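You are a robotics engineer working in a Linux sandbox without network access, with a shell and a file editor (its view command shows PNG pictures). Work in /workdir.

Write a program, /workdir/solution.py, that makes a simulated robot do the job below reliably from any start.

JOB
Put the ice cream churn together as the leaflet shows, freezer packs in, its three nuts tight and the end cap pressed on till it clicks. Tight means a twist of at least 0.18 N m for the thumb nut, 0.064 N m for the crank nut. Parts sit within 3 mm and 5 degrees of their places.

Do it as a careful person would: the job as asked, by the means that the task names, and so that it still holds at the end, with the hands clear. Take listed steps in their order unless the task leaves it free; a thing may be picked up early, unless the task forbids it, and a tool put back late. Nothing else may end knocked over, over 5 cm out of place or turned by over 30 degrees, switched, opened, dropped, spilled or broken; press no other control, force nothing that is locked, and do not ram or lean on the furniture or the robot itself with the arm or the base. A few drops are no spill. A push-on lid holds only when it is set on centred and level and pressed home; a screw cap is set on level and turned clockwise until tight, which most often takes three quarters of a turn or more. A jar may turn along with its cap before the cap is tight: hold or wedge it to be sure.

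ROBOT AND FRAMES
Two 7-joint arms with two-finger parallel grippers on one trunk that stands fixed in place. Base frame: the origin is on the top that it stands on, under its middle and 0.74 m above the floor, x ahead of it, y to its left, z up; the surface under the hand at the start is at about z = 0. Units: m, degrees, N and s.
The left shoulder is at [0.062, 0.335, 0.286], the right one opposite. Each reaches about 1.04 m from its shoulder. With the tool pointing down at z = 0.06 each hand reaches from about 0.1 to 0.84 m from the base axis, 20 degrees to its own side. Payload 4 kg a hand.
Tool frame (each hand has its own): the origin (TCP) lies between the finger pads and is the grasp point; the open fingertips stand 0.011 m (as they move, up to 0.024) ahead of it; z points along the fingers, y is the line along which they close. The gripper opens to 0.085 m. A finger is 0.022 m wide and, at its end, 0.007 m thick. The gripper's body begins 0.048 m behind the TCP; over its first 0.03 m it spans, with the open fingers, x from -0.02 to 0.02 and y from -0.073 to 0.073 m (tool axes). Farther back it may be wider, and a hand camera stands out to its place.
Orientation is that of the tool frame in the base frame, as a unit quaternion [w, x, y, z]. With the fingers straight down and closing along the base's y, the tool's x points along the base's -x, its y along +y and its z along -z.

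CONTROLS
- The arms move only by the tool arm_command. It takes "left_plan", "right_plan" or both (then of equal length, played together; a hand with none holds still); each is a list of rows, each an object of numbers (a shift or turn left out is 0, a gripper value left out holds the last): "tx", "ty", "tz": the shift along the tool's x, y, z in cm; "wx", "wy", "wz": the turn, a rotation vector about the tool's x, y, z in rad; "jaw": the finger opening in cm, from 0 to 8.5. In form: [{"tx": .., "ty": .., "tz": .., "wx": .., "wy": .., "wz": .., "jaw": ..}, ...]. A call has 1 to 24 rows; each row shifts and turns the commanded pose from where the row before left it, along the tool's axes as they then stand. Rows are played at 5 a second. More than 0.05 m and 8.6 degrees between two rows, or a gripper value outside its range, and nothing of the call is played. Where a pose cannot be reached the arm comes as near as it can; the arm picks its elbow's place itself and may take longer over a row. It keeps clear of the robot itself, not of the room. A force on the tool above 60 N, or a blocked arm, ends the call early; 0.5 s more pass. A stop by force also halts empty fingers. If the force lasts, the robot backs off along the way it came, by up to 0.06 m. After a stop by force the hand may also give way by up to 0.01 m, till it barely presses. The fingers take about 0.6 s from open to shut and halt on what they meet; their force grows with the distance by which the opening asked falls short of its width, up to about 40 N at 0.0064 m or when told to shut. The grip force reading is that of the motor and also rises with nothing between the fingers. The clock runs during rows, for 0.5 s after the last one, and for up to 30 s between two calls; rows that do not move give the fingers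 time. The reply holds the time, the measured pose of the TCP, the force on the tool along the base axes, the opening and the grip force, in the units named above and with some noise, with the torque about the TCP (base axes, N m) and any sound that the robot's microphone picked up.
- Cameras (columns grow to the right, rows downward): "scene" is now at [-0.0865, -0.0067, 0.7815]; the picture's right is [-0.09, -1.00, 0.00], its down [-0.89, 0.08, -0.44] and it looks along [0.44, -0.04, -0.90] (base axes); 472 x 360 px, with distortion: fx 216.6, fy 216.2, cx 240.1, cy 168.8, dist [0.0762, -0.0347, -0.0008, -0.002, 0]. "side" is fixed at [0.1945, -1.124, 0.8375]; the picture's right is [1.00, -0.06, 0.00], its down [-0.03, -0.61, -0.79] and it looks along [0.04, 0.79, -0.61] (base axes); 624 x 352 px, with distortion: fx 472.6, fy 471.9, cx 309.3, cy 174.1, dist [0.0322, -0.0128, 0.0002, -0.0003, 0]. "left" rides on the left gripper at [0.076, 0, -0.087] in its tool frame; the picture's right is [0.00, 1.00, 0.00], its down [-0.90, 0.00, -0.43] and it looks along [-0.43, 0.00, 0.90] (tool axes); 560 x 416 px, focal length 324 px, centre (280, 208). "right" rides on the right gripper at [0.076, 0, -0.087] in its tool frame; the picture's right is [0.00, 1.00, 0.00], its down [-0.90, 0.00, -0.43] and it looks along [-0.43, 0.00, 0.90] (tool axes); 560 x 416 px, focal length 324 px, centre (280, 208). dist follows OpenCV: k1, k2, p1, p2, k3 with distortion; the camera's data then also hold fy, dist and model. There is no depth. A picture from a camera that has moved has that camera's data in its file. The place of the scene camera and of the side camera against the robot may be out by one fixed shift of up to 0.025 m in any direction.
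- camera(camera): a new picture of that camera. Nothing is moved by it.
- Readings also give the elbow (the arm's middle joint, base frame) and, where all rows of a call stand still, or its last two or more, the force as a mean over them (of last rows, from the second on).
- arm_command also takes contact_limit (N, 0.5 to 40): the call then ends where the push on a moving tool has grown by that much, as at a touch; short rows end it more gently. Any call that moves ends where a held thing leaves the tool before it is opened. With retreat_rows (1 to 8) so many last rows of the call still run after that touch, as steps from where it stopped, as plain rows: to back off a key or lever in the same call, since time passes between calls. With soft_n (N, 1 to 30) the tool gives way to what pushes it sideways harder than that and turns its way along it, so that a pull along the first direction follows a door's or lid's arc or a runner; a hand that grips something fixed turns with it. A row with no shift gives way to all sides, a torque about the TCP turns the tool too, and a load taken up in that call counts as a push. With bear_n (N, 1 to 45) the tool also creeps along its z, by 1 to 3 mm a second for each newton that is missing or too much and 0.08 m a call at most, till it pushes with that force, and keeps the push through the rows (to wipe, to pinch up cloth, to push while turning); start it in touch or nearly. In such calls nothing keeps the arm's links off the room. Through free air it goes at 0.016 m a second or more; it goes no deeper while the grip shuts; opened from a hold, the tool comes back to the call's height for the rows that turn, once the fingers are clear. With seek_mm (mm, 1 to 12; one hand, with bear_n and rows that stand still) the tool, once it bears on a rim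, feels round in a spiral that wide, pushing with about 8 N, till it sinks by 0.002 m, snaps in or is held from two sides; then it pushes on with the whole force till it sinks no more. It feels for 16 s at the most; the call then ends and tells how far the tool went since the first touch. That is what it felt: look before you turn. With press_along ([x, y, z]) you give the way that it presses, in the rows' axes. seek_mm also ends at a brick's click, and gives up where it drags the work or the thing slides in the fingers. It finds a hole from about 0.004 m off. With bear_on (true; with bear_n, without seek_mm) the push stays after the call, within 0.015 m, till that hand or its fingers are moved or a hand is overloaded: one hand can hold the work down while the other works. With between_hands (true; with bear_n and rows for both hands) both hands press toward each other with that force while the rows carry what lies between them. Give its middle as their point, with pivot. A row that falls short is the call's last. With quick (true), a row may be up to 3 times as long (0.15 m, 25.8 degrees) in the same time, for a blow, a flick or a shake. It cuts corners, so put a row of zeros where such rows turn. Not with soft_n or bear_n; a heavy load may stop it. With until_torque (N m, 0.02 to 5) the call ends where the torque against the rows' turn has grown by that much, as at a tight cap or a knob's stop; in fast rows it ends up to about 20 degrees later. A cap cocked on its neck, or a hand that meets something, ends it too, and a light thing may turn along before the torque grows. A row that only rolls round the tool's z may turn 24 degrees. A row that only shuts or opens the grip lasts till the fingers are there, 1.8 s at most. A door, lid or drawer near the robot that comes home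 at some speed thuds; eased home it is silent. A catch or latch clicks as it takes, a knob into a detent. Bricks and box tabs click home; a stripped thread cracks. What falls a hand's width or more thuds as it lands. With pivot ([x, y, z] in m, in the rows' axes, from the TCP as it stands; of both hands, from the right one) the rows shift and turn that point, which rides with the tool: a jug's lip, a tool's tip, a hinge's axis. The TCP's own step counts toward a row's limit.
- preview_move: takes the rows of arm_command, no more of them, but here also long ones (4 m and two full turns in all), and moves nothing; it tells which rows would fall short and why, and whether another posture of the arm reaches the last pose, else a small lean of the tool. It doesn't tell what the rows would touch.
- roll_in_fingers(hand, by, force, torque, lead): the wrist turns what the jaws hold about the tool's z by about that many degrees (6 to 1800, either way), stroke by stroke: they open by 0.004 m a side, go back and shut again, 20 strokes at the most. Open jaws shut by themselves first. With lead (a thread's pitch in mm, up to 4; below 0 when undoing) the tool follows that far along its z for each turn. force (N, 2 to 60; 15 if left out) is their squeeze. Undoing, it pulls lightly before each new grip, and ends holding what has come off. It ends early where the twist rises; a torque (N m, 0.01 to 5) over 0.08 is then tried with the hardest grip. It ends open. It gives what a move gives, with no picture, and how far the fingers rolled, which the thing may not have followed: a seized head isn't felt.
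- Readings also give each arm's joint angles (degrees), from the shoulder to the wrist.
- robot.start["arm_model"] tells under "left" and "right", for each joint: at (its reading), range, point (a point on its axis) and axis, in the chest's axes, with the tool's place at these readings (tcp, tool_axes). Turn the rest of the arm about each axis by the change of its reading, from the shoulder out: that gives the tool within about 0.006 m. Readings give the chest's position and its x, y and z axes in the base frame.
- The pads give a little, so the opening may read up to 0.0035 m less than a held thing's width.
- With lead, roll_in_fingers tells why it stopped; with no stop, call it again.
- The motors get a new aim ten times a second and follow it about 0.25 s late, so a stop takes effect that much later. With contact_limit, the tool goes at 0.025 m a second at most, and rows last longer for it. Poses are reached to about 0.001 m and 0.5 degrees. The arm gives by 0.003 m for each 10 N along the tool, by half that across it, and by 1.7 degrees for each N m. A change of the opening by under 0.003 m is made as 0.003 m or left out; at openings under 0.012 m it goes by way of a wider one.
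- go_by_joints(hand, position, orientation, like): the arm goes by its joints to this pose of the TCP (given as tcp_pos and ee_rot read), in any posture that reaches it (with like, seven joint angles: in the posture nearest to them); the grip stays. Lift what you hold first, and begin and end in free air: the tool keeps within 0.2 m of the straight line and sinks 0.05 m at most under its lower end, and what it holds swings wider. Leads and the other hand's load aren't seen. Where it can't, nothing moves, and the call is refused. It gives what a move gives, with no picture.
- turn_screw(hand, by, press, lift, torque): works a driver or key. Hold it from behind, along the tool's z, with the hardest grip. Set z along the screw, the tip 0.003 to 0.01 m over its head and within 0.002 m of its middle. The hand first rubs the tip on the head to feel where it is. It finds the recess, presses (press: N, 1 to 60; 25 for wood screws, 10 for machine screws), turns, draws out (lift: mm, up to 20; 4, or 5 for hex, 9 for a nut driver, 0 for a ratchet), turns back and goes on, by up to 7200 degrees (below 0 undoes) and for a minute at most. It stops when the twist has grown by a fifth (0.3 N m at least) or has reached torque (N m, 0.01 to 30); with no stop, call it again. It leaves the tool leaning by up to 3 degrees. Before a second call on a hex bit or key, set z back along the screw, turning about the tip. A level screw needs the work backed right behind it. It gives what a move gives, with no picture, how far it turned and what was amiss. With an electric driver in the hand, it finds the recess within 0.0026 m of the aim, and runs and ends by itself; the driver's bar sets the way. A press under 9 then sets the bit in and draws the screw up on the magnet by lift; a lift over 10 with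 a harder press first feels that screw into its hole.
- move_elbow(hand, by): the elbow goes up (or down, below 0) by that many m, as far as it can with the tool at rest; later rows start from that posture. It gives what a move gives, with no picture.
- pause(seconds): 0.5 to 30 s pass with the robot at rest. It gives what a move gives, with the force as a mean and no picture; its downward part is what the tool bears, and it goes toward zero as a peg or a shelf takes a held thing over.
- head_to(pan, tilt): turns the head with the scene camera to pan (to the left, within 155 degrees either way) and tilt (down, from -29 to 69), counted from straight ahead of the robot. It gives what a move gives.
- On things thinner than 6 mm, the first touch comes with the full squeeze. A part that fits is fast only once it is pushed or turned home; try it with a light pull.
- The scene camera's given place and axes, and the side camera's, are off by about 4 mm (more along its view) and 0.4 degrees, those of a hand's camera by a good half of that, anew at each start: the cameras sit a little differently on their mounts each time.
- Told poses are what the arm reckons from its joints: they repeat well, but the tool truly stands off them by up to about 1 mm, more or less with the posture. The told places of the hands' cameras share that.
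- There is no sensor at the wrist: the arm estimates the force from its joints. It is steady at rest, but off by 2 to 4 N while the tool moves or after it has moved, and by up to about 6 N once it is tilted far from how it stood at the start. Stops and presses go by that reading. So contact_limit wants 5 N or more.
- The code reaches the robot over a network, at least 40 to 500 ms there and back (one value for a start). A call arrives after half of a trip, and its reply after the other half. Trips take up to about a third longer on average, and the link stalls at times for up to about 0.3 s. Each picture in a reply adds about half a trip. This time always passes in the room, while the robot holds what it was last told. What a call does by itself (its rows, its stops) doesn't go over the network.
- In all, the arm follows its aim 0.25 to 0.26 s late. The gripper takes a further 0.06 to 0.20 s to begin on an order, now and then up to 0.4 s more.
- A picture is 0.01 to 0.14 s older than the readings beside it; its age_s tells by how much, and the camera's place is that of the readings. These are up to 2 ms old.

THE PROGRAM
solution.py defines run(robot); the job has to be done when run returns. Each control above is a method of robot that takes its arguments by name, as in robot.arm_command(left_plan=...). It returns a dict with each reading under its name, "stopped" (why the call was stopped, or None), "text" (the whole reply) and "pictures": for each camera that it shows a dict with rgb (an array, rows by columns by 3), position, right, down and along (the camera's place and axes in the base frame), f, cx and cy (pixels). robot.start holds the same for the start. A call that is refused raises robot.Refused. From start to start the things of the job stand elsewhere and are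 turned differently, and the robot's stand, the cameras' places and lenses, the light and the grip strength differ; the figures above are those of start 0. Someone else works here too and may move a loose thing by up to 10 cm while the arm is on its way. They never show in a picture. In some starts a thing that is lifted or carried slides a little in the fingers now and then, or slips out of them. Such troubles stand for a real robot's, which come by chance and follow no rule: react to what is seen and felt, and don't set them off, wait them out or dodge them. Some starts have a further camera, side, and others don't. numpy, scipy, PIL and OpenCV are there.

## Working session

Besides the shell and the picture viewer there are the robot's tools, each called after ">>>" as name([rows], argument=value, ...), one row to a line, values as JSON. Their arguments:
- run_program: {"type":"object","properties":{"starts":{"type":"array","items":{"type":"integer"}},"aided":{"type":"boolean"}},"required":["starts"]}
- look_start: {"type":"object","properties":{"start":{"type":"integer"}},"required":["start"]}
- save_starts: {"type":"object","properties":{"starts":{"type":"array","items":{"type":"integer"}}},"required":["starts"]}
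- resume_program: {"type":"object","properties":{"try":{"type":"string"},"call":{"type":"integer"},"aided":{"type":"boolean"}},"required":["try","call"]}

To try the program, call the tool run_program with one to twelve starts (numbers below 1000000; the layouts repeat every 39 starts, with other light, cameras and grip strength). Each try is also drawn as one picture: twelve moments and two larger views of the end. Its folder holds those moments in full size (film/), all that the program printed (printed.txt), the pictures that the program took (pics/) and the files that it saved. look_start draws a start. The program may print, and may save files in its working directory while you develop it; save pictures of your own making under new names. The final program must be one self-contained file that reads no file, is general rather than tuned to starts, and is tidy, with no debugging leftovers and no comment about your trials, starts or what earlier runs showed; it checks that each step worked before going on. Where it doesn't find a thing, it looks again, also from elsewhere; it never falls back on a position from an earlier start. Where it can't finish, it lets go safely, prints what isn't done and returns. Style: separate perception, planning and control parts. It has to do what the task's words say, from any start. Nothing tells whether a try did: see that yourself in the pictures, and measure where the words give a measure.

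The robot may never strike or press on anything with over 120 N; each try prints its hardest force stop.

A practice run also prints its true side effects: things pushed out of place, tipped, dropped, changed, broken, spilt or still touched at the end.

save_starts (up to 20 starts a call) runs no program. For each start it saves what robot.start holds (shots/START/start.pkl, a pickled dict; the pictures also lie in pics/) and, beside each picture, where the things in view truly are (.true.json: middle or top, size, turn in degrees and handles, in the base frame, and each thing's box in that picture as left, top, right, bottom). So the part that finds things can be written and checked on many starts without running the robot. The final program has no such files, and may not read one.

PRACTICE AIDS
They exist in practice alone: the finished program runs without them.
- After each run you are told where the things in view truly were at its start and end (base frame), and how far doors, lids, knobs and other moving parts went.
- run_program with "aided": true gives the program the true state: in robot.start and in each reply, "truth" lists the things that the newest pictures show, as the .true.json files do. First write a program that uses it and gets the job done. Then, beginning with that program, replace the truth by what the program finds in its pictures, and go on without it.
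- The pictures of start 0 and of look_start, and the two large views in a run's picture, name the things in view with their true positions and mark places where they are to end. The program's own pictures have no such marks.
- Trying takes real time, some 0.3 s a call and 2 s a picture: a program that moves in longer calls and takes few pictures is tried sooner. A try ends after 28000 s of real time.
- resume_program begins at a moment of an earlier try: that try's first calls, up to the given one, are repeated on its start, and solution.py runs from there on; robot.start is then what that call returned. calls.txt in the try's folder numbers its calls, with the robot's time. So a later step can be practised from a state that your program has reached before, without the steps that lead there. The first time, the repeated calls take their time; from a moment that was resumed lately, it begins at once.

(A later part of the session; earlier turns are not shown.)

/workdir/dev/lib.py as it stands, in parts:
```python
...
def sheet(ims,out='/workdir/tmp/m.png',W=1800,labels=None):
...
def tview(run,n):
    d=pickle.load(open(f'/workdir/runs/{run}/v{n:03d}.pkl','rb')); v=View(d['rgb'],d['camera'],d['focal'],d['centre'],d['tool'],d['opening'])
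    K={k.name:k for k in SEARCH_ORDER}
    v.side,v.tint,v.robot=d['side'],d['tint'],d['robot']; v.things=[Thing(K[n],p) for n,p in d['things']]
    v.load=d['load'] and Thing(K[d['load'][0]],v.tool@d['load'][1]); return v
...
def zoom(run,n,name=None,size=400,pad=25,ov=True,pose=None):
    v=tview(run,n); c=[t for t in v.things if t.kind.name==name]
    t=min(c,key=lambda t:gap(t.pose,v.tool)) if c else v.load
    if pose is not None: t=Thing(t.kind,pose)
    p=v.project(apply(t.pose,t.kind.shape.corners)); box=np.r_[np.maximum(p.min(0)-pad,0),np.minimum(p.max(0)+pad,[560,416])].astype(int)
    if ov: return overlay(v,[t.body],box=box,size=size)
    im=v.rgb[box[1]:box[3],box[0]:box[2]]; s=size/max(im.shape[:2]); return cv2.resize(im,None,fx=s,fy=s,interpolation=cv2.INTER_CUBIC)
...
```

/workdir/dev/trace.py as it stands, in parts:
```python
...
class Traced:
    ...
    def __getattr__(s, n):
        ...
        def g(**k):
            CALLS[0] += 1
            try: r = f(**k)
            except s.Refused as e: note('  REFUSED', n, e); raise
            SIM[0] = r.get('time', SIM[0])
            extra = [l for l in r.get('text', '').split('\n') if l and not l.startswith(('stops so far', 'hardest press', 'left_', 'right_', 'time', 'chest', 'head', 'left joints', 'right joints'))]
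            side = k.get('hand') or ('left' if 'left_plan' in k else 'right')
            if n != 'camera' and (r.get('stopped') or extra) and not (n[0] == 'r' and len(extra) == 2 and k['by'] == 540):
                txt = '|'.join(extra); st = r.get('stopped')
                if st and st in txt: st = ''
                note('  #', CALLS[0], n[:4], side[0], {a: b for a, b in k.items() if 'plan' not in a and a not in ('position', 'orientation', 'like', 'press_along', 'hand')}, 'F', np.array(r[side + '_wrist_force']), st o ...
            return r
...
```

>>> run_program(starts=[100,101,104,106,108,109,110,111,112,114,115,116])

```text
start 100: the program ran to its end; ended at 1833 s after 595 calls; force stops 0; side effects: none; picture: runs/026_start100/film.png
truly, at the start (base frame, m): churn tub middle [0.272, -0.037, 0.084], turned -91.0 degrees; cream can middle [0.454, 0.253, 0.067], turned 70.0 degrees; dasher shaft middle [0.462, 0.15, 0.101], turned -90.0 degrees; paddle middle [0.209, -0.36, 0.022], turned 70.0 degrees; paddle middle [0.425, -0.481, 0.02], turned -87.0 degrees; paddle middle [0.381, -0.295, 0.022], turned -157.0 degrees; can lid middle [0.243, 0.262, 0.019], turned 19.0 degrees; freezer pack middle [0.163, 0.162, 0.059], turned 8.0 degrees; freezer pack middle [0.28, 0.15, 0.063], turned -90.0 degrees; freezer pack middle [0.409, 0.031, 0.011], turned 170.0 degrees; freezer pack middle [0.369, 0.235, 0.063], turned 88.0 degrees; bridge middle [0.29, -0.243, 0.022], turned 16.0 degrees; bushing middle [0.43, -0.399, 0.017], turned -176.0 degrees; crank middle [0.319, -0.424, 0.04], turned 16.0 degrees; crank grip middle [0.492, -0.431, 0.031], turned -176.0 degrees; thumb nut middle [0.028, 0.205, 0.007], turned 96.0 degrees
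truly, at the end (base frame, m): churn tub middle [0.272, -0.037, 0.084], turned -91.0 degrees; cream can middle [0.272, -0.037, 0.071], turned 69.0 degrees; dasher shaft middle [0.272, -0.037, 0.107], turned -113.0 degrees; paddle middle [0.272, -0.036, 0.105], turned 66.0 degrees; paddle middle [0.272, -0.037, 0.077], turned -24.0 degrees; paddle middle [0.272, -0.037, 0.049], turned -114.0 degrees; can lid middle [0.272, -0.037, 0.135], turned 1.0 degrees; freezer pack middle [0.315, -0.081, 0.067], turned 44.0 degrees; freezer pack middle [0.23, 0.008, 0.067], turned -137.0 degrees; freezer pack middle [0.317, 0.006, 0.067], turned -45.0 degrees; freezer pack middle [0.227, -0.08, 0.067], turned 133.0 degrees; bridge middle [0.273, -0.037, 0.153], turned -91.0 degrees; bushing middle [0.273, -0.036, 0.158], turned -91.0 degrees; crank middle [0.285, -0.004, 0.198], turned 67.0 degrees; crank grip middle [0.298, 0.028, 0.197], turned -104.0 degrees; thumb nut middle [0.275, 0.067, 0.164], turned 14.0 degrees
3 troubles

start 101: the program ran to its end; ended at 1646 s after 507 calls; force stops 0; side effects: none; picture: runs/026_start101/film.png
truly, at the start (base frame, m): churn tub middle [0.314, -0.029, 0.084], turned 174.0 degrees; cream can middle [0.43, 0.305, 0.067], turned 156.0 degrees; dasher shaft middle [0.462, 0.15, 0.101], turned -90.0 degrees; paddle middle [0.188, -0.343, 0.022], turned 29.0 degrees; paddle middle [0.337, -0.312, 0.022], turned -45.0 degrees; paddle middle [0.486, -0.326, 0.022], turned -79.0 degrees; can lid middle [0.026, 0.177, 0.011], turned -99.0 degrees; freezer pack middle [0.22, 0.15, 0.063], turned -90.0 degrees; freezer pack middle [0.316, 0.267, 0.063], turned -122.0 degrees; freezer pack middle [0.342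, 0.343, 0.063], turned 97.0 degrees; freezer pack middle [0.308, 0.201, 0.063], turned -14.0 degrees; bridge middle [0.337, -0.217, 0.022], turned 0.0 degrees; bushing middle [0.233, -0.432, 0.017], turned 87.0 degrees; crank middle [0.349, -0.428, 0.04], turned 156.0 degrees; crank grip middle [0.482, -0.25, 0.031], turned -107.0 degrees; thumb nut middle [0.177, 0.35, 0.007], turned 79.0 degrees
truly, at the end (base frame, m): churn tub middle [0.314, -0.029, 0.084], turned 174.0 degrees; cream can middle [0.313, -0.028, 0.071], turned 104.0 degrees; dasher shaft middle [0.313, -0.029, 0.107], turned -85.0 degrees; paddle middle [0.313, -0.029, 0.105], turned 0.0 degrees; paddle middle [0.313, -0.029, 0.077], turned 0.0 degrees; paddle middle [0.313, -0.028, 0.049], turned -90.0 degrees; can lid middle [0.313, -0.029, 0.135], turned -133.0 degrees; freezer pack middle [0.265, -0.068, 0.067], turned -51.0 degrees; freezer pack middle [0.362, 0.009, 0.067], turned 129.0 degrees; freezer pack middle [0.275, 0.018, 0.067], turned 38.0 degrees; freezer pack middle [0.352, -0.078, 0.067], turned 39.0 degrees; bridge middle [0.313, -0.029, 0.153], turned -6.0 degrees; bushing middle [0.313, -0.03, 0.158], turned 24.0 degrees; crank middle [0.316, -0.065, 0.198], turned -85.0 degrees; crank grip middle [0.319, -0.099, 0.196], turned -79.0 degrees; thumb nut middle [0.417, -0.041, 0.164], turned -45.0 degrees
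0 troubles

start 104: the program ran to its end; ended at 570 s after 256 calls; force stops 0; side effects: none; picture: runs/026_start104/film.png
truly, at the start (base frame, m): churn tub middle [0.28, -0.141, 0.084], turned -172.0 degrees; cream can middle [0.428, 0.211, 0.067], turned 80.0 degrees; dasher shaft middle [0.448, 0.036, 0.101], turned -91.0 degrees; paddle middle [0.213, -0.4, 0.022], turned 34.0 degrees; paddle middle [0.34, -0.41, 0.022], turned -45.0 degrees; paddle middle [0.503, -0.421, 0.02], turned 54.0 degrees; can lid middle [0.268, 0.148, 0.019], turned -91.0 degrees; freezer pack middle [0.206, 0.039, 0.063], turned -91.0 degrees; freezer pack middle [0.556, 0.112, 0.027], turned 167.0 degrees; freezer pack middle [0.389, 0.116, 0.063], turned -157.0 degrees; freezer pack middle [0.386, 0.037, 0.063], turned -91.0 degrees; bridge middle [0.34, -0.315, 0.022], turned 0.0 degrees; bushing middle [0.225, -0.485, 0.017], turned -90.0 degrees; crank middle [0.319, -0.497, 0.04], turned 0.0 degrees; crank grip middle [0.451, -0.515, 0.031], turned -15.0 degrees; thumb nut middle [0.076, 0.169, 0.007], turned -25.0 degrees
truly, at the end (base frame, m): churn tub middle [0.28, -0.141, 0.084], turned -172.0 degrees; cream can middle [0.281, -0.14, 0.071], turned 90.0 degrees; dasher shaft middle [0.281, -0.14, 0.107], turned -113.0 degrees; paddle middle [0.281, -0.14, 0.105], turned 67.0 degrees; paddle middle [0.28, -0.14, 0.077], turned -23.0 degrees; paddle middle [0.28, -0.14, 0.049], turned 68.0 degrees; can lid middle [0.281, -0.141, 0.135], turned -127.0 degrees; freezer pack middle [0.23, -0.104, 0.067], turned -127.0 degrees; freezer pack middle [0.431, -0.679, 0.027], turned 40.0 degrees; freezer pack middle [0.244, -0.191, 0.067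], turned 143.0 degrees; freezer pack middle [0.318, -0.091, 0.067], turned -36.0 degrees; bridge middle [0.34, -0.315, 0.022], turned 0.0 degrees; bushing middle [0.225, -0.485, 0.017], turned -90.0 degrees; crank middle [0.319, -0.497, 0.04], turned 0.0 degrees; crank grip middle [0.451, -0.515, 0.031], turned -15.0 degrees; thumb nut middle [0.076, 0.169, 0.007], turned -25.0 degrees
Stopped, because 'right_wrist_force'. Not fitted: freezer pack, bridge, thumb nut, thumb nut, bushing, crank, crank grip, crank nut, end cap.
1 troubles

start 106: the program ran to its end; ended at 516 s after 230 calls; force stops 0; side effects: ch ice2 is still touched; picture: runs/026_start106/film.png
truly, at the start (base frame, m): churn tub middle [0.292, -0.043, 0.084], turned -92.0 degrees; cream can middle [0.486, 0.272, 0.067], turned -120.0 degrees; dasher shaft middle [0.462, 0.15, 0.101], turned -90.0 degrees; paddle middle [0.228, -0.314, 0.022], turned -48.0 degrees; paddle middle [0.328, -0.32, 0.022], turned -48.0 degrees; paddle middle [0.433, -0.427, 0.022], turned -88.0 degrees; can lid middle [0.24, 0.238, 0.019], turned -90.0 degrees; freezer pack middle [0.22, 0.15, 0.063], turned -90.0 degrees; freezer pack middle [0.28, 0.15, 0.063], turned -90.0 degrees; freezer pack middle [0.421, 0.044, 0.011], turned 132.0 degrees; freezer pack middle [0.344, 0.342, 0.063], turned 179.0 degrees; bridge middle [0.334, -0.225, 0.022], turned -3.0 degrees; bushing middle [0.416, -0.352, 0.017], turned -32.0 degrees; crank middle [0.302, -0.406, 0.04], turned -3.0 degrees; crank grip middle [0.358, -0.474, 0.031], turned 49.0 degrees; thumb nut middle [0.086, 0.223, 0.007], turned 144.0 degrees
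truly, at the end (base frame, m): churn tub middle [0.292, -0.043, 0.084], turned -92.0 degrees; cream can middle [0.293, -0.044, 0.071], turned -168.0 degrees; dasher shaft middle [0.293, -0.044, 0.107], turned -169.0 degrees; paddle middle [0.293, -0.044, 0.049], turned 11.0 degrees; paddle middle [0.293, -0.044, 0.105], turned 12.0 degrees; paddle middle [0.293, -0.044, 0.077], turned 11.0 degrees; can lid middle [0.293, -0.044, 0.135], turned -107.0 degrees; freezer pack middle [0.247, -0.085, 0.067], turned 132.0 degrees; freezer pack middle [0.25, 0.003, 0.067], turned -137.0 degrees; freezer pack middle [0.669, 0.016, 0.33], turned 119.0 degrees; freezer pack middle [0.334, -0.089, 0.067], turned 42.0 degrees; bridge middle [0.334, -0.225, 0.022], turned -3.0 degrees; bushing middle [0.416, -0.352, 0.017], turned -32.0 degrees; crank middle [0.302, -0.406, 0.04], turned -3.0 degrees; crank grip middle [0.358, -0.474, 0.031], turned 49.0 degrees; thumb nut middle [0.086, 0.223, 0.007], turned 144.0 degrees
Stopped, because 'left_wrist_force'. Not fitted: freezer pack, bridge, thumb nut, thumb nut, bushing, crank, crank grip, crank nut, end cap.
CRASH KeyError('left_wrist_force')
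2 troubles

start 108: the program ran to its end; ended at 954 s after 461 calls; force stops 0; side effects: none; picture: runs/026_start108/film.png
truly, at the start (base frame, m): churn tub middle [0.275, -0.045, 0.084], turned -91.0 degrees; cream can middle [0.476, 0.348, 0.067], turned -150.0 degrees; dasher shaft middle [0.462, 0.15, 0.101], turned -90.0 degrees; paddle middle [0.185, -0.328, 0.021], turned 58.0 degrees; paddle middle [0.373, -0.303, 0.022], turned 111.0 degrees; paddle middle [0.481, -0.364, 0.022], turned 103.0 degrees; can lid middle [0.28, 0.26, 0.019], turned -90.0 degrees; freezer pack middle [0.117, 0.104, 0.011], turned 104.0 degrees; freezer pack middle [0.28, 0.15, 0.063], turned -90.0 degrees; freezer pack middle [0.451, 0.066, 0.055], turned -66.0 degrees; freezer pack middle [0.361, 0.246, 0.063], turned 111.0 degrees; bridge middle [0.34, -0.215, 0.022], turned 0.0 degrees; bushing middle [0.237, -0.445, 0.017], turned -84.0 degrees; crank middle [0.319, -0.397, 0.04], turned 0.0 degrees; crank grip middle [0.53, -0.443, 0.011], turned -95.0 degrees; thumb nut middle [0.18, 0.339, 0.009], turned -10.0 degrees
truly, at the end (base frame, m): churn tub middle [0.275, -0.045, 0.084], turned -91.0 degrees; cream can middle [0.275, -0.046, 0.071], turned 149.0 degrees; dasher shaft middle [0.275, -0.046, 0.107], turned -162.0 degrees; paddle middle [0.275, -0.046, 0.105], turned 18.0 degrees; paddle middle [0.275, -0.046, 0.077], turned 104.0 degrees; paddle middle [0.275, -0.046, 0.049], turned -167.0 degrees; can lid middle [0.275, -0.046, 0.135], turned -106.0 degrees; freezer pack middle [0.32, -0.002, 0.067], turned -46.0 degrees; freezer pack middle [0.231, -0.088, 0.067], turned -46.0 degrees; freezer pack middle [0.231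, -0.001, 0.067], turned -136.0 degrees; freezer pack middle [0.318, -0.09, 0.067], turned 44.0 degrees; bridge middle [0.274, -0.045, 0.153], turned -91.0 degrees; bushing middle [0.237, -0.445, 0.017], turned -84.0 degrees; crank middle [0.319, -0.397, 0.04], turned 0.0 degrees; crank grip middle [0.53, -0.443, 0.011], turned -95.0 degrees; thumb nut middle [0.18, 0.339, 0.009], turned -10.0 degrees
Stopped, because the thumb nut does not get tight. Not fitted: thumb nut, thumb nut, bushing, crank, crank grip, crank nut, end cap.
3 troubles

start 109: the program ran to its end; ended at 1381 s after 512 calls; force stops 0; side effects: none; picture: runs/026_start109/film.png
truly, at the start (base frame, m): churn tub middle [0.331, -0.038, 0.084], turned -90.0 degrees; cream can middle [0.466, 0.35, 0.067], turned 102.0 degrees; dasher shaft middle [0.462, 0.15, 0.101], turned -90.0 degrees; paddle middle [0.182, -0.317, 0.021], turned 119.0 degrees; paddle middle [0.34, -0.31, 0.022], turned -45.0 degrees; paddle middle [0.486, -0.321, 0.022], turned 115.0 degrees; can lid middle [0.057, 0.181, 0.011], turned 113.0 degrees; freezer pack middle [0.22, 0.15, 0.063], turned -90.0 degrees; freezer pack middle [0.332, 0.203, 0.063], turned 12.0 degrees; freezer pack middle [0.45, 0.046, 0.011], turned 141.0 degrees; freezer pack middle [0.447, 0.245, 0.063], turned -56.0 degrees; bridge middle [0.34, -0.215, 0.022], turned 0.0 degrees; bushing middle [0.179, -0.478, 0.009], turned -163.0 degrees; crank middle [0.36, -0.404, 0.04], turned 11.0 degrees; crank grip middle [0.304, -0.458, 0.031], turned 6.0 degrees; thumb nut middle [0.225, 0.35, 0.015], turned -90.0 degrees
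truly, at the end (base frame, m): churn tub middle [0.331, -0.04, 0.084], turned -90.0 degrees; cream can middle [0.332, -0.039, 0.071], turned 45.0 degrees; dasher shaft middle [0.331, -0.04, 0.107], turned -167.0 degrees; paddle middle [0.331, -0.039, 0.105], turned 106.0 degrees; paddle middle [0.331, -0.04, 0.077], turned 15.0 degrees; paddle middle [0.331, -0.04, 0.049], turned -164.0 degrees; can lid middle [0.332, -0.039, 0.135], turned 83.0 degrees; freezer pack middle [0.375, -0.084, 0.067], turned -135.0 degrees; freezer pack middle [0.375, 0.004, 0.067], turned -46.0 degrees; freezer pack middle [0.286, -0.083, 0.067], turned 135.0 degrees; freezer pack middle [0.288, 0.004, 0.067], turned -135.0 degrees; bridge middle [0.331, -0.039, 0.153], turned 90.0 degrees; bushing middle [0.179, -0.478, 0.009], turned -163.0 degrees; crank middle [0.36, -0.404, 0.04], turned 11.0 degrees; crank grip middle [0.304, -0.458, 0.031], turned 6.0 degrees; thumb nut middle [0.33, -0.144, 0.164], turned -31.0 degrees
Stopped, because 'right_wrist_force'. Not fitted: thumb nut, bushing, crank, crank grip, crank nut, end cap.
7 troubles

start 110: the program ran to its end; ended at 578 s after 232 calls; force stops 0; side effects: ch ice3 is still touched; picture: runs/026_start110/film.png
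truly, at the start (base frame, m): churn tub middle [0.294, -0.132, 0.084], turned -92.0 degrees; cream can middle [0.384, 0.25, 0.067], turned -85.0 degrees; dasher shaft middle [0.462, 0.05, 0.101], turned -90.0 degrees; paddle middle [0.199, -0.415, 0.022], turned 153.0 degrees; paddle middle [0.34, -0.41, 0.022], turned -45.0 degrees; paddle middle [0.476, -0.424, 0.022], turned -38.0 degrees; can lid middle [0.109, 0.189, 0.011], turned 73.0 degrees; freezer pack middle [0.126, 0.092, 0.011], turned 58.0 degrees; freezer pack middle [0.339, 0.127, 0.063], turned 91.0 degrees; freezer pack middle [0.34, 0.05, 0.063], turned -90.0 degrees; freezer pack middle [0.42, -0.053, 0.011], turned 130.0 degrees; bridge middle [0.34, -0.315, 0.022], turned 0.0 degrees; bushing middle [0.46, -0.53, 0.017], turned -143.0 degrees; crank middle [0.319, -0.497, 0.04], turned 0.0 degrees; crank grip middle [0.355, -0.543, 0.031], turned -44.0 degrees; thumb nut middle [0.225, 0.25, 0.015], turned -90.0 degrees
truly, at the end (base frame, m): churn tub middle [0.294, -0.132, 0.084], turned -92.0 degrees; cream can middle [0.294, -0.131, 0.071], turned -90.0 degrees; dasher shaft middle [0.294, -0.132, 0.107], turned -104.0 degrees; paddle middle [0.294, -0.132, 0.105], turned 168.0 degrees; paddle middle [0.294, -0.131, 0.077], turned -11.0 degrees; paddle middle [0.294, -0.132, 0.049], turned -16.0 degrees; can lid middle [0.295, -0.131, 0.135], turned 26.0 degrees; freezer pack middle [0.126, 0.092, 0.011], turned 58.0 degrees; freezer pack middle [0.25, -0.174, 0.067], turned 133.0 degrees; freezer pack middle [0.252, -0.086, 0.067], turned -136.0 degrees; freezer pack middle [0.615, 0.029, 0.349], turned -148.0 degrees; bridge middle [0.34, -0.315, 0.022], turned 0.0 degrees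; bushing middle [0.46, -0.53, 0.017], turned -143.0 degrees; crank middle [0.319, -0.497, 0.04], turned 0.0 degrees; crank grip middle [0.355, -0.543, 0.031], turned -44.0 degrees; thumb nut middle [0.225, 0.25, 0.015], turned -90.0 degrees
Stopped, because 'left_wrist_force'. Not fitted: freezer pack, freezer pack, bridge, thumb nut, thumb nut, bushing, crank, crank grip, crank nut, end cap.
CRASH KeyError('left_wrist_force')
2 troubles

start 111: the program ran to its end; ended at 1504 s after 490 calls; force stops 0; side effects: none; picture: runs/026_start111/film.png
truly, at the start (base frame, m): churn tub middle [0.292, 0.155, 0.084], turned -93.0 degrees; cream can middle [0.371, 0.455, 0.067], turned -178.0 degrees; dasher shaft middle [0.462, 0.35, 0.101], turned -90.0 degrees; paddle middle [0.24, -0.11, 0.022], turned -45.0 degrees; paddle middle [0.34, -0.11, 0.022], turned -45.0 degrees; paddle middle [0.484, -0.124, 0.022], turned 67.0 degrees; can lid middle [0.245, 0.454, 0.019], turned -154.0 degrees; freezer pack middle [0.22, 0.35, 0.063], turned -90.0 degrees; freezer pack middle [0.427, 0.336, 0.063], turned -91.0 degrees; freezer pack middle [0.439, 0.552, 0.063], turned -14.0 degrees; freezer pack middle [0.479, 0.263, 0.055], turned 116.0 degrees; bridge middle [0.34, -0.015, 0.022], turned 0.0 degrees; bushing middle [0.224, -0.247, 0.017], turned 47.0 degrees; crank middle [0.319, -0.197, 0.04], turned 0.0 degrees; crank grip middle [0.396, -0.258, 0.031], turned -79.0 degrees; thumb nut middle [0.046, 0.415, 0.007], turned 178.0 degrees
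truly, at the end (base frame, m): churn tub middle [0.293, 0.155, 0.084], turned -93.0 degrees; cream can middle [0.293, 0.156, 0.071], turned 119.0 degrees; dasher shaft middle [0.293, 0.156, 0.107], turned -137.0 degrees; paddle middle [0.293, 0.156, 0.077], turned -46.0 degrees; paddle middle [0.293, 0.156, 0.049], turned -47.0 degrees; can lid middle [0.293, 0.156, 0.135], turned -128.0 degrees; freezer pack middle [0.339, 0.197, 0.067], turned -48.0 degrees; freezer pack middle [0.247, 0.113, 0.067], turned 132.0 degrees; freezer pack middle [0.335, 0.109, 0.067], turned -138.0 degrees; freezer pack middle [0.252, 0.201, 0.067], turned 42.0 degrees; bridge middle [0.293, 0.156, 0.153], turned -93.0 degrees; bushing middle [0.294, 0.155, 0.158], turned 87.0 degrees; crank middle [0.317, 0.13, 0.198], turned -47.0 degrees; crank grip middle [0.341, 0.105, 0.197], turned -40.0 degrees; thumb nut middle [0.288, 0.051, 0.164], turned 75.0 degrees; thumb nut middle [0.298, 0.259, 0.164], turned -165.0 degrees
0 troubles

start 112: the program ran to its end; ended at 1565 s after 477 calls; force stops 0; side effects: none; picture: runs/026_start112/film.png
truly, at the start (base frame, m): churn tub middle [0.273, -0.045, 0.084], turned -91.0 degrees; cream can middle [0.455, 0.315, 0.067], turned -54.0 degrees; dasher shaft middle [0.459, 0.148, 0.101], turned -92.0 degrees; paddle middle [0.24, -0.31, 0.022], turned -45.0 degrees; paddle middle [0.34, -0.31, 0.022], turned -45.0 degrees; paddle middle [0.505, -0.425, 0.019], turned -48.0 degrees; can lid middle [0.297, 0.263, 0.019], turned 135.0 degrees; freezer pack middle [0.217, 0.156, 0.063], turned -92.0 degrees; freezer pack middle [0.277, 0.154, 0.063], turned -92.0 degrees; freezer pack middle [0.337,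 0.152, 0.063], turned -92.0 degrees; freezer pack middle [0.432, 0.214, 0.063], turned 43.0 degrees; bridge middle [0.34, -0.215, 0.022], turned 0.0 degrees; bushing middle [0.327, -0.463, 0.017], turned -140.0 degrees; crank middle [0.319, -0.397, 0.04], turned 0.0 degrees; crank grip middle [0.399, -0.418, 0.031], turned -178.0 degrees; thumb nut middle [0.141, 0.246, 0.007], turned 13.0 degrees
truly, at the end (base frame, m): churn tub middle [0.273, -0.045, 0.084], turned -91.0 degrees; cream can middle [0.273, -0.046, 0.071], turned -115.0 degrees; dasher shaft middle [0.273, -0.045, 0.107], turned -149.0 degrees; paddle middle [0.273, -0.045, 0.049], turned -60.0 degrees; paddle middle [0.273, -0.045, 0.077], turned -58.0 degrees; paddle middle [0.273, -0.045, 0.105], turned 28.0 degrees; can lid middle [0.273, -0.045, 0.135], turned 120.0 degrees; freezer pack middle [0.317, -0.09, 0.067], turned -137.0 degrees; freezer pack middle [0.229, -0.088, 0.067], turned -46.0 degrees; freezer pack middle [0.23, 0.0, 0.067], turned -136.0 degrees; freezer pack middle [0.319, -0.002, 0.067], turned 134.0 degrees; bridge middle [0.274, -0.045, 0.153], turned 89.0 degrees; bushing middle [0.274, -0.045, 0.158], turned -61.0 degrees; crank middle [0.303, -0.027, 0.198], turned 31.0 degrees; crank grip middle [0.333, -0.009, 0.197], turned -131.0 degrees; thumb nut middle [0.276, 0.059, 0.164], turned -2.0 degrees
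0 troubles

start 114: the program ran to its end; ended at 1999 s after 648 calls; force stops 0; side effects: none; picture: runs/026_start114/film.png
truly, at the start (base frame, m): churn tub middle [0.274, -0.033, 0.084], turned -90.0 degrees; cream can middle [0.397, 0.355, 0.067], turned -13.0 degrees; dasher shaft middle [0.462, 0.15, 0.101], turned -90.0 degrees; paddle middle [0.24, -0.31, 0.022], turned -45.0 degrees; paddle middle [0.34, -0.31, 0.022], turned -45.0 degrees; paddle middle [0.44, -0.31, 0.022], turned -45.0 degrees; can lid middle [0.284, 0.246, 0.019], turned 89.0 degrees; freezer pack middle [0.116, 0.132, 0.011], turned -83.0 degrees; freezer pack middle [0.433, 0.235, 0.063], turned 169.0 degrees; freezer pack middle [0.566, 0.266, 0.027], turned 140.0 degrees; freezer pack middle [0.474, 0.067, 0.055], turned 179.0 degrees; bridge middle [0.34, -0.215, 0.022], turned 0.0 degrees; bushing middle [0.225, -0.385, 0.017], turned -90.0 degrees; crank middle [0.33, -0.429, 0.04], turned -130.0 degrees; crank grip middle [0.428, -0.414, 0.031], turned 135.0 degrees; thumb nut middle [0.173, 0.277, 0.007], turned 92.0 degrees
truly, at the end (base frame, m): churn tub middle [0.274, -0.033, 0.084], turned -91.0 degrees; cream can middle [0.274, -0.032, 0.071], turned -76.0 degrees; dasher shaft middle [0.275, -0.032, 0.107], turned -162.0 degrees; paddle middle [0.274, -0.032, 0.049], turned 15.0 degrees; paddle middle [0.275, -0.032, 0.105], turned 14.0 degrees; paddle middle [0.275, -0.032, 0.077], turned 15.0 degrees; can lid middle [0.275, -0.033, 0.135], turned 71.0 degrees; freezer pack middle [0.317, -0.079, 0.067], turned 44.0 degrees; freezer pack middle [0.23, -0.077, 0.067], turned 134.0 degrees; freezer pack middle [0.319, 0.009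, 0.067], turned 133.0 degrees; freezer pack middle [0.231, 0.012, 0.067], turned -136.0 degrees; bridge middle [0.275, -0.033, 0.153], turned 89.0 degrees; bushing middle [0.275, -0.033, 0.158], turned -59.0 degrees; crank middle [0.286, -0.065, 0.198], turned -72.0 degrees; crank grip middle [0.297, -0.098, 0.197], turned -177.0 degrees; thumb nut middle [0.276, 0.071, 0.164], turned -21.0 degrees
1 troubles

start 115: the program ran to its end; ended at 1574 s after 509 calls; force stops 0; side effects: none; picture: runs/026_start115/film.png
truly, at the start (base frame, m): churn tub middle [0.28, 0.054, 0.084], turned -85.0 degrees; cream can middle [0.402, 0.427, 0.067], turned 102.0 degrees; dasher shaft middle [0.462, 0.25, 0.101], turned -90.0 degrees; paddle middle [0.468, -0.381, 0.02], turned -66.0 degrees; paddle middle [0.34, -0.21, 0.022], turned -45.0 degrees; paddle middle [0.475, -0.211, 0.022], turned 95.0 degrees; can lid middle [0.241, 0.368, 0.019], turned 102.0 degrees; freezer pack middle [0.172, 0.267, 0.055], turned -88.0 degrees; freezer pack middle [0.436, 0.176, 0.055], turned -11.0 degrees; freezer pack middle [0.34, 0.25, 0.063], turned -90.0 degrees; freezer pack middle [0.339, 0.323, 0.063], turned -173.0 degrees; bridge middle [0.34, -0.115, 0.022], turned 0.0 degrees; bushing middle [0.235, -0.239, 0.017], turned 91.0 degrees; crank middle [0.319, -0.297, 0.04], turned 0.0 degrees; crank grip middle [0.201, -0.378, 0.023], turned 54.0 degrees; thumb nut middle [0.225, 0.45, 0.015], turned -90.0 degrees
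truly, at the end (base frame, m): churn tub middle [0.279, 0.054, 0.084], turned -86.0 degrees; cream can middle [0.279, 0.054, 0.071], turned 30.0 degrees; dasher shaft middle [0.278, 0.053, 0.107], turned -154.0 degrees; paddle middle [0.278, 0.054, 0.105], turned 27.0 degrees; paddle middle [0.278, 0.054, 0.049], turned -63.0 degrees; paddle middle [0.278, 0.054, 0.077], turned 118.0 degrees; can lid middle [0.279, 0.054, 0.135], turned 66.0 degrees; freezer pack middle [0.233, 0.095, 0.067], turned -131.0 degrees; freezer pack middle [0.326, 0.014, 0.067], turned 49.0 degrees; freezer pack middle [0.32, 0.101, 0.067], turned 139.0 degrees; freezer pack middle [0.239, 0.006, 0.067], turned 139.0 degrees; bridge middle [0.28, 0.054, 0.153], turned 94.0 degrees; bushing middle [0.279, 0.054, 0.158], turned 124.0 degrees; crank middle [0.309, 0.068, 0.198], turned 26.0 degrees; crank grip middle [0.339, 0.083, 0.197], turned 93.0 degrees; thumb nut middle [0.272, 0.157, 0.164], turned -172.0 degrees
2 troubles

start 116: the program ran to its end; ended at 494 s after 246 calls; force stops 0; side effects: none; picture: runs/026_start116/film.png
truly, at the start (base frame, m): churn tub middle [0.271, -0.042, 0.084], turned -84.0 degrees; cream can middle [0.391, 0.317, 0.067], turned 171.0 degrees; dasher shaft middle [0.461, 0.152, 0.101], turned -88.0 degrees; paddle middle [0.222, -0.32, 0.022], turned 165.0 degrees; paddle middle [0.34, -0.31, 0.022], turned -45.0 degrees; paddle middle [0.51, -0.339, 0.019], turned 134.0 degrees; can lid middle [0.179, 0.24, 0.018], turned -163.0 degrees; freezer pack middle [0.219, 0.145, 0.063], turned -88.0 degrees; freezer pack middle [0.279, 0.147, 0.063], turned -88.0 degrees; freezer pack middle [0.448, 0.024, 0.027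], turned 95.0 degrees; freezer pack middle [0.449, 0.217, 0.063], turned 50.0 degrees; bridge middle [0.34, -0.215, 0.022], turned 0.0 degrees; bushing middle [0.404, -0.474, 0.012], turned -132.0 degrees; crank middle [0.319, -0.397, 0.04], turned 0.0 degrees; crank grip middle [0.531, -0.471, 0.011], turned 98.0 degrees; thumb nut middle [0.19, 0.342, 0.015], turned 20.0 degrees
truly, at the end (base frame, m): churn tub middle [0.271, -0.042, 0.084], turned -84.0 degrees; cream can middle [0.271, -0.043, 0.071], turned 116.0 degrees; dasher shaft middle [0.271, -0.043, 0.107], turned -161.0 degrees; paddle middle [0.271, -0.043, 0.049], turned -161.0 degrees; paddle middle [0.271, -0.043, 0.105], turned 19.0 degrees; paddle middle [0.271, -0.043, 0.077], turned -161.0 degrees; can lid middle [0.271, -0.043, 0.135], turned -116.0 degrees; freezer pack middle [0.232, -0.09, 0.067], turned -39.0 degrees; freezer pack middle [0.222, -0.003, 0.067], turned -129.0 degrees; freezer pack middle [0.329, -0.62, 0.055], turned 40.0 degrees; freezer pack middle [0.319, -0.083, 0.067], turned 50.0 degrees; bridge middle [0.34, -0.215, 0.022], turned 0.0 degrees; bushing middle [0.404, -0.474, 0.012], turned -132.0 degrees; crank middle [0.318, -0.397, 0.04], turned 0.0 degrees; crank grip middle [0.531, -0.471, 0.011], turned 98.0 degrees; thumb nut middle [0.19, 0.342, 0.015], turned 20.0 degrees
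Stopped, because 'right_wrist_force'. Not fitted: freezer pack, bridge, thumb nut, thumb nut, bushing, crank, crank grip, crank nut, end cap.
2 troubles
```

```bash
cd /workdir; grep -h -B6 "^KeyError" runs/026_start104/log.txt | cut -c1-160 | head -12; for r in runs/026_*; do echo "$r $(tail -1 $r/log.txt)"; awk '/^== step/{st=$3" "$4} /TROUBLE|REFUSED/{print "   "st": "$0}' $r/log.txt | cut -c1-150; done
```

```text
  File "solution.py", line 2096, in follow
    if "fall short" in self.robot.preview_move(**{self.side + "_plan": piece})["text"]:
                       ~~~~~~~~~~~~~~~~~~~~~~~^^^^^^^^^^^^^^^^^^^^^^^^^^^^^^^^
  File "solution.py", line 2799, in g
    note('  #', CALLS[0], n[:4], side[0], {a: b for a, b in k.items() if 'plan' not in a and a not in ('position', 'orientation', 'like', 'press_along', 'hand')
                                                                                                                                                                
KeyError: 'right_wrist_force'
runs/026_start100 == end 595 t 1833 real 3245 rss 284
   6 lid:   TROUBLE 136 v28 the lid slipped out of the fingers
   12 thumb:   TROUBLE 316 v55 the thumb nut slipped out of the fingers
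   12 thumb:   TROUBLE 335 v60 the thumb nut slipped out of the fingers
runs/026_start101 == end 507 t 1646 real 3008 rss 270
runs/026_start104 == end 256 t 569 real 810 rss 211
   10 freezer:   REFUSED go_by_joints it found no way there; nothing moved
   10 freezer:   TROUBLE 244 v45 the right arm refused a move: it found no way there; nothing moved
runs/026_start106 == end 230 t 514 real 725 rss 210
   10 freezer:   REFUSED go_by_joints it found no way there; nothing moved
   10 freezer:   TROUBLE 227 v44 the left arm refused a move: it found no way there; nothing moved
   10 freezer:   REFUSED go_by_joints it found no way there; nothing moved
   10 freezer:   TROUBLE 229 v44 the left arm refused a move: it found no way there; nothing moved
runs/026_start108 == end 461 t 954 real 1220 rss 212
   4 paddle:   TROUBLE 95 v22 the right hand missed its grip
   5 paddle:   TROUBLE 157 v31 the paddle does not go into its place
   12 thumb:   TROUBLE 457 v75 the thumb nut does not get tight
runs/026_start109 == end 512 t 1381 real 1754 rss 264
   4 paddle:   TROUBLE 95 v22 the right hand missed its grip
   9 freezer:   TROUBLE 211 v40 the freezer pack slipped out of the fingers
   10 freezer:   TROUBLE 253 v48 the freezer pack slipped out of the fingers
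   10 freezer:   TROUBLE 291 v55 the freezer pack slipped out of the fingers
   10 freezer:   TROUBLE 309 v60 the freezer pack slipped out of the fingers
   13 thumb:   TROUBLE 478 v90 the thumb nut slipped out of the fingers
   13 thumb:   REFUSED go_by_joints it found no way there; nothing moved
   13 thumb:   TROUBLE 499 v95 the right arm refused a move: it found no way there; nothing moved
runs/026_start110 == end 232 t 577 real 801 rss 209
   9 freezer:   REFUSED go_by_joints it found no way there; nothing moved
   9 freezer:   TROUBLE 226 v41 the left arm refused a move: it found no way there; nothing moved
   9 freezer:   REFUSED go_by_joints it found no way there; nothing moved
   9 freezer:   TROUBLE 231 v41 the left arm refused a move: it found no way there; nothing moved
runs/026_start111 == end 490 t 1504 real 3021 rss 269
runs/026_start112 == end 477 t 1565 real 3141 rss 268
runs/026_start114 == end 648 t 1998 real 3520 rss 279
   15 crank:   TROUBLE 504 v88 the crank does not go into its place
runs/026_start115 == end 509 t 1574 real 3136 rss 275
   3 paddle:   TROUBLE 77 v19 the left hand missed its grip
   5 paddle:   TROUBLE 131 v29 the right hand missed its grip
runs/026_start116 == end 246 t 494 real 729 rss 213
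   3 paddle:   TROUBLE 78 v20 the left hand missed its grip
   10 freezer:   REFUSED go_by_joints it found no way there; nothing moved
   10 freezer:   TROUBLE 236 v45 the right arm refused a move: it found no way there; nothing moved
```

```bash
cd /workdir; awk '/^== step 12/{p=1} p' runs/026_start108/log.txt | grep -v "refit\|contact_limit" | cut -c1-190 | head -90
```

```text
== step 12 thumb nut call 348 t 736 real 976 rss 212
  plan right [285.5 348.8 15.0] pitch 10 hold 0 cost 3.07 to [370.0 320.0 8.0] tilt 0 2.1s
  update v59 thumb nut True [0.2 0.5 -0.0][0.0 0.0 -0.0] tilt 0.000142 score 0.802
  plan right [285.6 349.3 15.0] pitch 10 hold 0 cost 2.29 to [370.0 320.0 8.0] tilt 0 1.4s
  close right w 25.2
  grip 359 w 25.2 [0.3 -0.7 0.7][-0.1 -0.1 0.1]
  inhand v60 [-0.7 0.0 1.0][-0.0 -0.6 -0.0] sup 0.648 148
  plan left [370.0 320.0 15.0] pitch 0 hold 0 cost 1.29 final 0.3s
  update v61 thumb nut True [-0.1 0.8 0.0][-0.0 -0.0 -0.0] tilt 1.54e-05 score 0.875
  plan left [369.9 320.8 15.0] pitch 0 hold 0 cost 0.516 final 0.3s
  close left w 25.2
  grip 376 w 25.2 [0.6 0.4 -0.0][0.1 0.0 0.1]
  inhand v62 [-1.2 0.1 1.2][0.0 -0.0 -0.0] sup 0.748 136
  lower True short 8.45 [-0.6 0.5 8.4][-0.1 -0.0 -0.0]
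  inhand v63 [-0.1 0.0 0.2][0.0 -0.4 0.0] sup 0.737 136
  # 386 roll l {'by': 540, 'force': 15, 'torque': 0.22, 'lead': 1.0} F [1.5 0.2 -2.2]  heard: thud|fingers rolled: 240.0|strokes: 2|stopped: the grip shut on nothing
  roll (240 False) True [-0.3 0.6 -2.2][0.0 -0.0 -60.2] z 192 t 835
  measure v64 thumb nut [-1.3 -1.4 -10.0][0.1 0.2 0.0] sup 0.655 79
  # 392 roll l {'by': 540, 'force': 15, 'torque': 0.22, 'lead': 1.0} F [1.8 1.3 -0.1]  fingers rolled: 0.0|strokes: 0|stopped: the grip shut on nothing
  roll (0 False) True [0.1 0.1 0.3][0.0 0.0 0.0] z 191 t 844
  measure v65 thumb nut [-1.3 -1.2 -10.3][0.1 -0.2 0.0] sup 0.641 77
  # 398 roll l {'by': 540, 'force': 15, 'torque': 0.22, 'lead': 1.0} F [1.0 0.0 0.1]  fingers rolled: 0.0|strokes: 0|stopped: the jaws are shut, and hold nothing
  roll (0 False) True [0.1 0.0 0.2][0.0 0.0 0.0] z 192 t 853
  measure v66 thumb nut [-1.4 -1.4 -9.8][0.1 0.3 -0.0] sup 0.681 80
  # 404 roll l {'by': 540, 'force': 15, 'torque': 0.22, 'lead': 1.0} F [0.1 -0.8 -1.2]  fingers rolled: 0.0|strokes: 0|stopped: the jaws are shut, and hold nothing
  roll (0 False) True [0.5 0.0 0.3][0.0 0.0 0.0] z 192 t 863
  measure v67 thumb nut [-1.3 -1.3 -9.9][0.1 -0.1 -0.0] sup 0.655 77
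  # 410 roll l {'by': 540, 'force': 15, 'torque': 0.22, 'lead': 1.0} F [0.5 -0.2 -0.1]  fingers rolled: 0.0|strokes: 0|stopped: the jaws are shut, and hold nothing
  roll (0 False) True [0.0 0.0 0.1][0.0 0.0 0.0] z 192 t 872
  measure v68 thumb nut [-1.4 -1.1 -10.4][-0.1 0.4 -0.0] sup 0.659 78
  # 416 roll l {'by': 540, 'force': 15, 'torque': 0.22, 'lead': 1.0} F [0.2 0.8 -0.8]  fingers rolled: 0.0|strokes: 0|stopped: the jaws are shut, and hold nothing
  roll (0 False) True [0.5 0.0 0.2][0.0 0.0 0.0] z 192 t 882
  measure v69 thumb nut [-1.4 -1.5 -9.7][-0.3 0.1 0.0] sup 0.678 79
  # 422 roll l {'by': 540, 'force': 15, 'torque': 0.22, 'lead': 1.0} F [1.7 1.1 0.2]  fingers rolled: 0.0|strokes: 0|stopped: the jaws are shut, and hold nothing
  roll (0 False) True [-0.2 0.0 0.4][-0.1 -0.5 -0.0] z 192 t 891
  measure v70 thumb nut [-1.5 -1.4 -9.9][0.3 0.3 -0.0] sup 0.664 79
  # 428 roll l {'by': 540, 'force': 15, 'torque': 0.22, 'lead': 1.0} F [0.1 0.6 0.3]  fingers rolled: 0.0|strokes: 0|stopped: the jaws are shut, and hold nothing
  roll (0 False) True [-0.1 0.0 0.3][-0.1 -0.5 0.0] z 192 t 901
  measure v71 thumb nut [-1.4 -1.2 -10.1][-0.1 0.5 -0.0] sup 0.676 77
  # 434 roll l {'by': 540, 'force': 15, 'torque': 0.22, 'lead': 1.0} F [0.7 1.0 -0.2]  fingers rolled: 0.0|strokes: 0|stopped: the jaws are shut, and hold nothing
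  roll (0 False) True [-0.1 0.1 0.1][0.0 0.0 0.0] z 192 t 910
  measure v72 thumb nut [-1.3 -1.2 -10.2][-0.1 -0.1 -0.0] sup 0.669 80
  # 440 roll l {'by': 540, 'force': 15, 'torque': 0.22, 'lead': 1.0} F [0.5 0.8 -1.1]  fingers rolled: 0.0|strokes: 0|stopped: the jaws are shut, and hold nothing
  roll (0 False) True [0.9 0.0 0.2][-0.1 -0.5 0.0] z 192 t 919
  measure v73 thumb nut [-1.5 -1.5 -9.6][0.4 0.3 -0.0] sup 0.669 80
  # 446 roll l {'by': 540, 'force': 15, 'torque': 0.22, 'lead': 1.0} F [0.3 0.4 -0.2]  fingers rolled: 0.0|strokes: 0|stopped: the jaws are shut, and hold nothing
  roll (0 False) True [0.2 0.0 0.3][0.0 0.0 0.2] z 192 t 929
  measure v74 thumb nut [-1.2 -1.0 -10.4][0.2 0.2 0.0] sup 0.678 80
  # 452 roll l {'by': 540, 'force': 15, 'torque': 0.22, 'lead': 1.0} F [0.8 2.0 -1.8]  fingers rolled: 0.0|strokes: 0|stopped: the jaws are shut, and hold nothing
  roll (0 False) True [0.0 0.1 0.4][0.1 -0.1 0.2] z 192 t 938
  measure v75 thumb nut [-1.3 -1.1 -10.4][-0.0 -0.3 -0.0] sup 0.673 80
  TROUBLE 457 v75 the thumb nut does not get tight
== end 461 t 954 real 1220 rss 212
```

```bash
cd /workdir; for r in 026_start100 026_start114 026_start116 021_start93; do stat -c '%y %n' runs/$r/v001.pkl runs/$r/log.txt runs/$r/film.png; done; sed -i "s/if n != 'camera' and (r.get/if n == 'preview_move': note('  preview', '|'.join(extra)[:200])\n            elif n != 'camera' and (r.get/" dev/trace.py; sed -n 24,30p dev/trace.py | cut -c1-150; cd dev; export OMP_NUM_THREADS=1 OPENBLAS_NUM_THREADS=1; cat > c1.py <<'EOF'
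from lib import *
R='026_start108'
ims=[];lab=[]
for n in (59,61):
    ims.append(zoom(R,n,'thumb nut',330,20,ov=False)); lab.append(n)
for n in (62,63):
    ims.append(zoom(R,n,None,330,40,ov=False)); lab.append(n)
    ims.append(zoom(R,n,None,330,40,ov=True)); lab.append(n)
v=tview(R,64); ims.append(cv2.resize(v.rgb,None,fx=.8,fy=.8)); lab.append(64)
sheet(ims,labels=lab,W=1400)
EOF
python c1.py; cd ..; grep -B3 -A3 "v6[23]" runs/026_start108/log.txt | cut -c1-170; echo; for f in runs/0{17,18,19,26}*/log.txt; do awk -v f=${f:5:13} '/^== step/{st=$4" "$5} st=="thumb nut" && /lower True/{l=$4" "$5" "$6; first=1} first && /^  roll /{print f, l, $2,$3,$5,$6; first=0}' $f; done | tr -d '[]()' | awk '{printf "%s %s (%s %s) %s%s | ", substr($1,10), $2,$3,$4,$5,substr($6,1,1)} NR%4==0{print ""}'
```

```text
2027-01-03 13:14:47.941450596 +0000 runs/026_start100/v001.pkl
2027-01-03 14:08:43.580254497 +0000 runs/026_start100/log.txt
1970-01-01 00:00:00.000000000 +0000 runs/026_start100/film.png
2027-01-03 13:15:10.243603360 +0000 runs/026_start114/v001.pkl
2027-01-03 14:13:40.902683975 +0000 runs/026_start114/log.txt
1970-01-01 00:00:00.000000000 +0000 runs/026_start114/film.png
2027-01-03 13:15:10.467603368 +0000 runs/026_start116/v001.pkl
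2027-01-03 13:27:10.035629668 +0000 runs/026_start116/log.txt
1970-01-01 00:00:00.000000000 +0000 runs/026_start116/film.png
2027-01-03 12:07:53.583858171 +0000 runs/021_start93/v001.pkl
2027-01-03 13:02:14.718697172 +0000 runs/021_start93/log.txt
1970-01-01 00:00:00.000000000 +0000 runs/021_start93/film.png
            SIM[0] = r.get('time', SIM[0])
            extra = [l for l in r.get('text', '').split('\n') if l and not l.startswith(('stops so far', 'hardest press', 'left_', 'right_', 'time', '
            side = k.get('hand') or ('left' if 'left_plan' in k else 'right')
            if n == 'preview_move': note('  preview', '|'.join(extra)[:200])
            elif n != 'camera' and (r.get('stopped') or extra) and not (n[0] == 'r' and len(extra) == 2 and k['by'] == 540):
                txt = '|'.join(extra); st = r.get('stopped')
                if st and st in txt: st = ''
  plan left [369.9 320.8 15.0] pitch 0 hold 0 cost 0.516 final 0.3s
  close left w 25.2
  grip 376 w 25.2 [0.6 0.4 -0.0][0.1 0.0 0.1]
  inhand v62 [-1.2 0.1 1.2][0.0 -0.0 -0.0] sup 0.748 136
    refit v62 tub [0.8 -0.6 -0.0][-0.0 0.0 0.1] sup 0.741 277
    refit v62 can [0.0 0.1 0.0][-0.0 -0.0 -0.0] sup 0.899 32
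    refit v62 shaft [-0.4 0.3 0.0][-0.0 -0.0 0.7] sup 0.696 126
    refit v62 bridge [-0.2 1.2 0.0][-0.0 0.0 -0.2] sup 0.766 414
  # 384 arm_ l {'contact_limit': 7} F [1.0 0.8 -1.0]  stopped in row 3 (left hand): the force on the tool changed by as much as was asked; the commanded pose now lies on 
  lower True short 8.45 [-0.6 0.5 8.4][-0.1 -0.0 -0.0]
  inhand v63 [-0.1 0.0 0.2][0.0 -0.4 0.0] sup 0.737 136
  # 386 roll l {'by': 540, 'force': 15, 'torque': 0.22, 'lead': 1.0} F [1.5 0.2 -2.2]  heard: thud|fingers rolled: 240.0|strokes: 2|stopped: the grip shut on nothing
  roll (240 False) True [-0.3 0.6 -2.2][0.0 -0.0 -60.2] z 192 t 835
    refit v64 tub [-0.9 0.4 -0.0][-0.0 -0.0 -0.2] sup 0.76 270

23/l 5.72 (-0.2 -0.4) 540F | 25/l 8.64 (-0.3 0.4) 540F | 25/l 4.86 (-0.2 -0.0) 540F | 27/l 6 (-0.4 -0.3) 540F | 
27/l 6.11 (-0.5 0.2) 540F | 33/l 2.97 (-0.1 -0.3) 350F | 33/l 5.43 (-0.0 0.3) 540F | 34/l 4.66 (-0.9 0.8) 540F | 
34/l 3.48 (0.2 -0.0) 540F | 35/l 8.66 (-0.2 -0.0) 540F | 35/l 8.46 (0.0 0.5) 540F | 40/l 5.52 (-0.3 0.7) 540F | 
40/l 5.06 (-0.2 0.7) 540F | 43/l 5.44 (-0.3 -0.2) 540F | 43/l 5.59 (0.3 0.4) 540F | 44/l 8.29 (-1.0 -0.1) 540F | 
44/l 3.7 (-4.0 -11.1) 540F | 46/l 8.66 (0.3 -0.4) 540F | 46/l 5.42 (-0.2 0.2) 540F | 48/l 4.58 (-0.5 0.5) 540F | 
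48/l 4.8 (0.0 -0.2) 210F | 48/l 5.65 (-0.4 0.2) 540F | 51/l 5.99 (0.2 0.5) 540F | 51/l 4.95 (0.3 -0.1) 540F | 
55/l 5.36 (-1.0 -1.1) 540F | 55/l 8.52 (-0.1 -0.2) 540F | 58/l 4.29 (0.0 -0.0) 540F | 58/l 4.47 (-0.6 -0.2) 540F | 
60/l 5.31 (-0.6 0.4) 540F | 60/l 8.58 (-0.3 0.2) 540F | 63/l 5.1 (-0.3 0.2) 540F | 63/l 5.26 (0.4 0.5) 540F | 
68/l 5.12 (-0.5 0.1) 540F | 68/l 8.67 (-0.3 0.0) 540F | 80/l 5.84 (-0.4 -0.1) 540F | 80/l 4.47 (-0.2 0.2) 540F | 
81/l 4.61 (-0.5 0.7) 540F | 81/l 4.99 (-0.7 0.7) 540F | 84/l 5.21 (-0.1 -1.0) 540F | 84/l 5.76 (-0.1 0.0) 540F | 
86/l 5.5 (-0.4 -0.3) 540F | 86/l 5 (-0.8 0.4) 540F | 89/l 3.34 (0.2 0.3) 540F | 89/l 4.79 (-0.5 0.5) 540F | 
91/l 8.84 (0.6 0.1) 540F | 91/l 5.47 (-0.3 -0.4) 540F | 92/l 4.31 (-0.8 -0.2) 540F | 92/l 4.72 (0.4 -0.5) 540F | 
93/l 8.39 (-0.9 0.1) 540F | 93/l 8.44 (-0.5 0.5) 540F | 96/l 5.31 (-0.1 -0.1) 540F | 96/l 5.02 (-0.2 -0.0) 540F | 
98/l 5.47 (-0.0 -0.1) 540F | 98/l 5.28 (0.5 0.2) 540F | 100/ 8.14 (0.0 -0.0) 540F | 100/ 8.75 (0.3 0.5) 540F | 
101/ 5.25 (-0.1 1.3) 540F | 101/ 6.13 (0.0 0.3) 540F | 108/ 8.45 (-0.6 0.5) 240F | 109/ 5.01 (-0.6 0.6) 540F | 
111/ 4.66 (-0.0 0.8) 540F | 111/ 5.48 (-0.0 0.1) 540F | 112/ 5.73 (-0.6 -0.4) 540F | 112/ 7.83 (-0.0 0.6) 540F | 
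114/ 4.99 (0.1 0.5) 540F | 114/ 8.32 (0.2 -0.3) 540F | 115/ 6.04 (-0.8 0.5) 540F | 115/ 5.4 (-0.7 0.6) 540F | 
```

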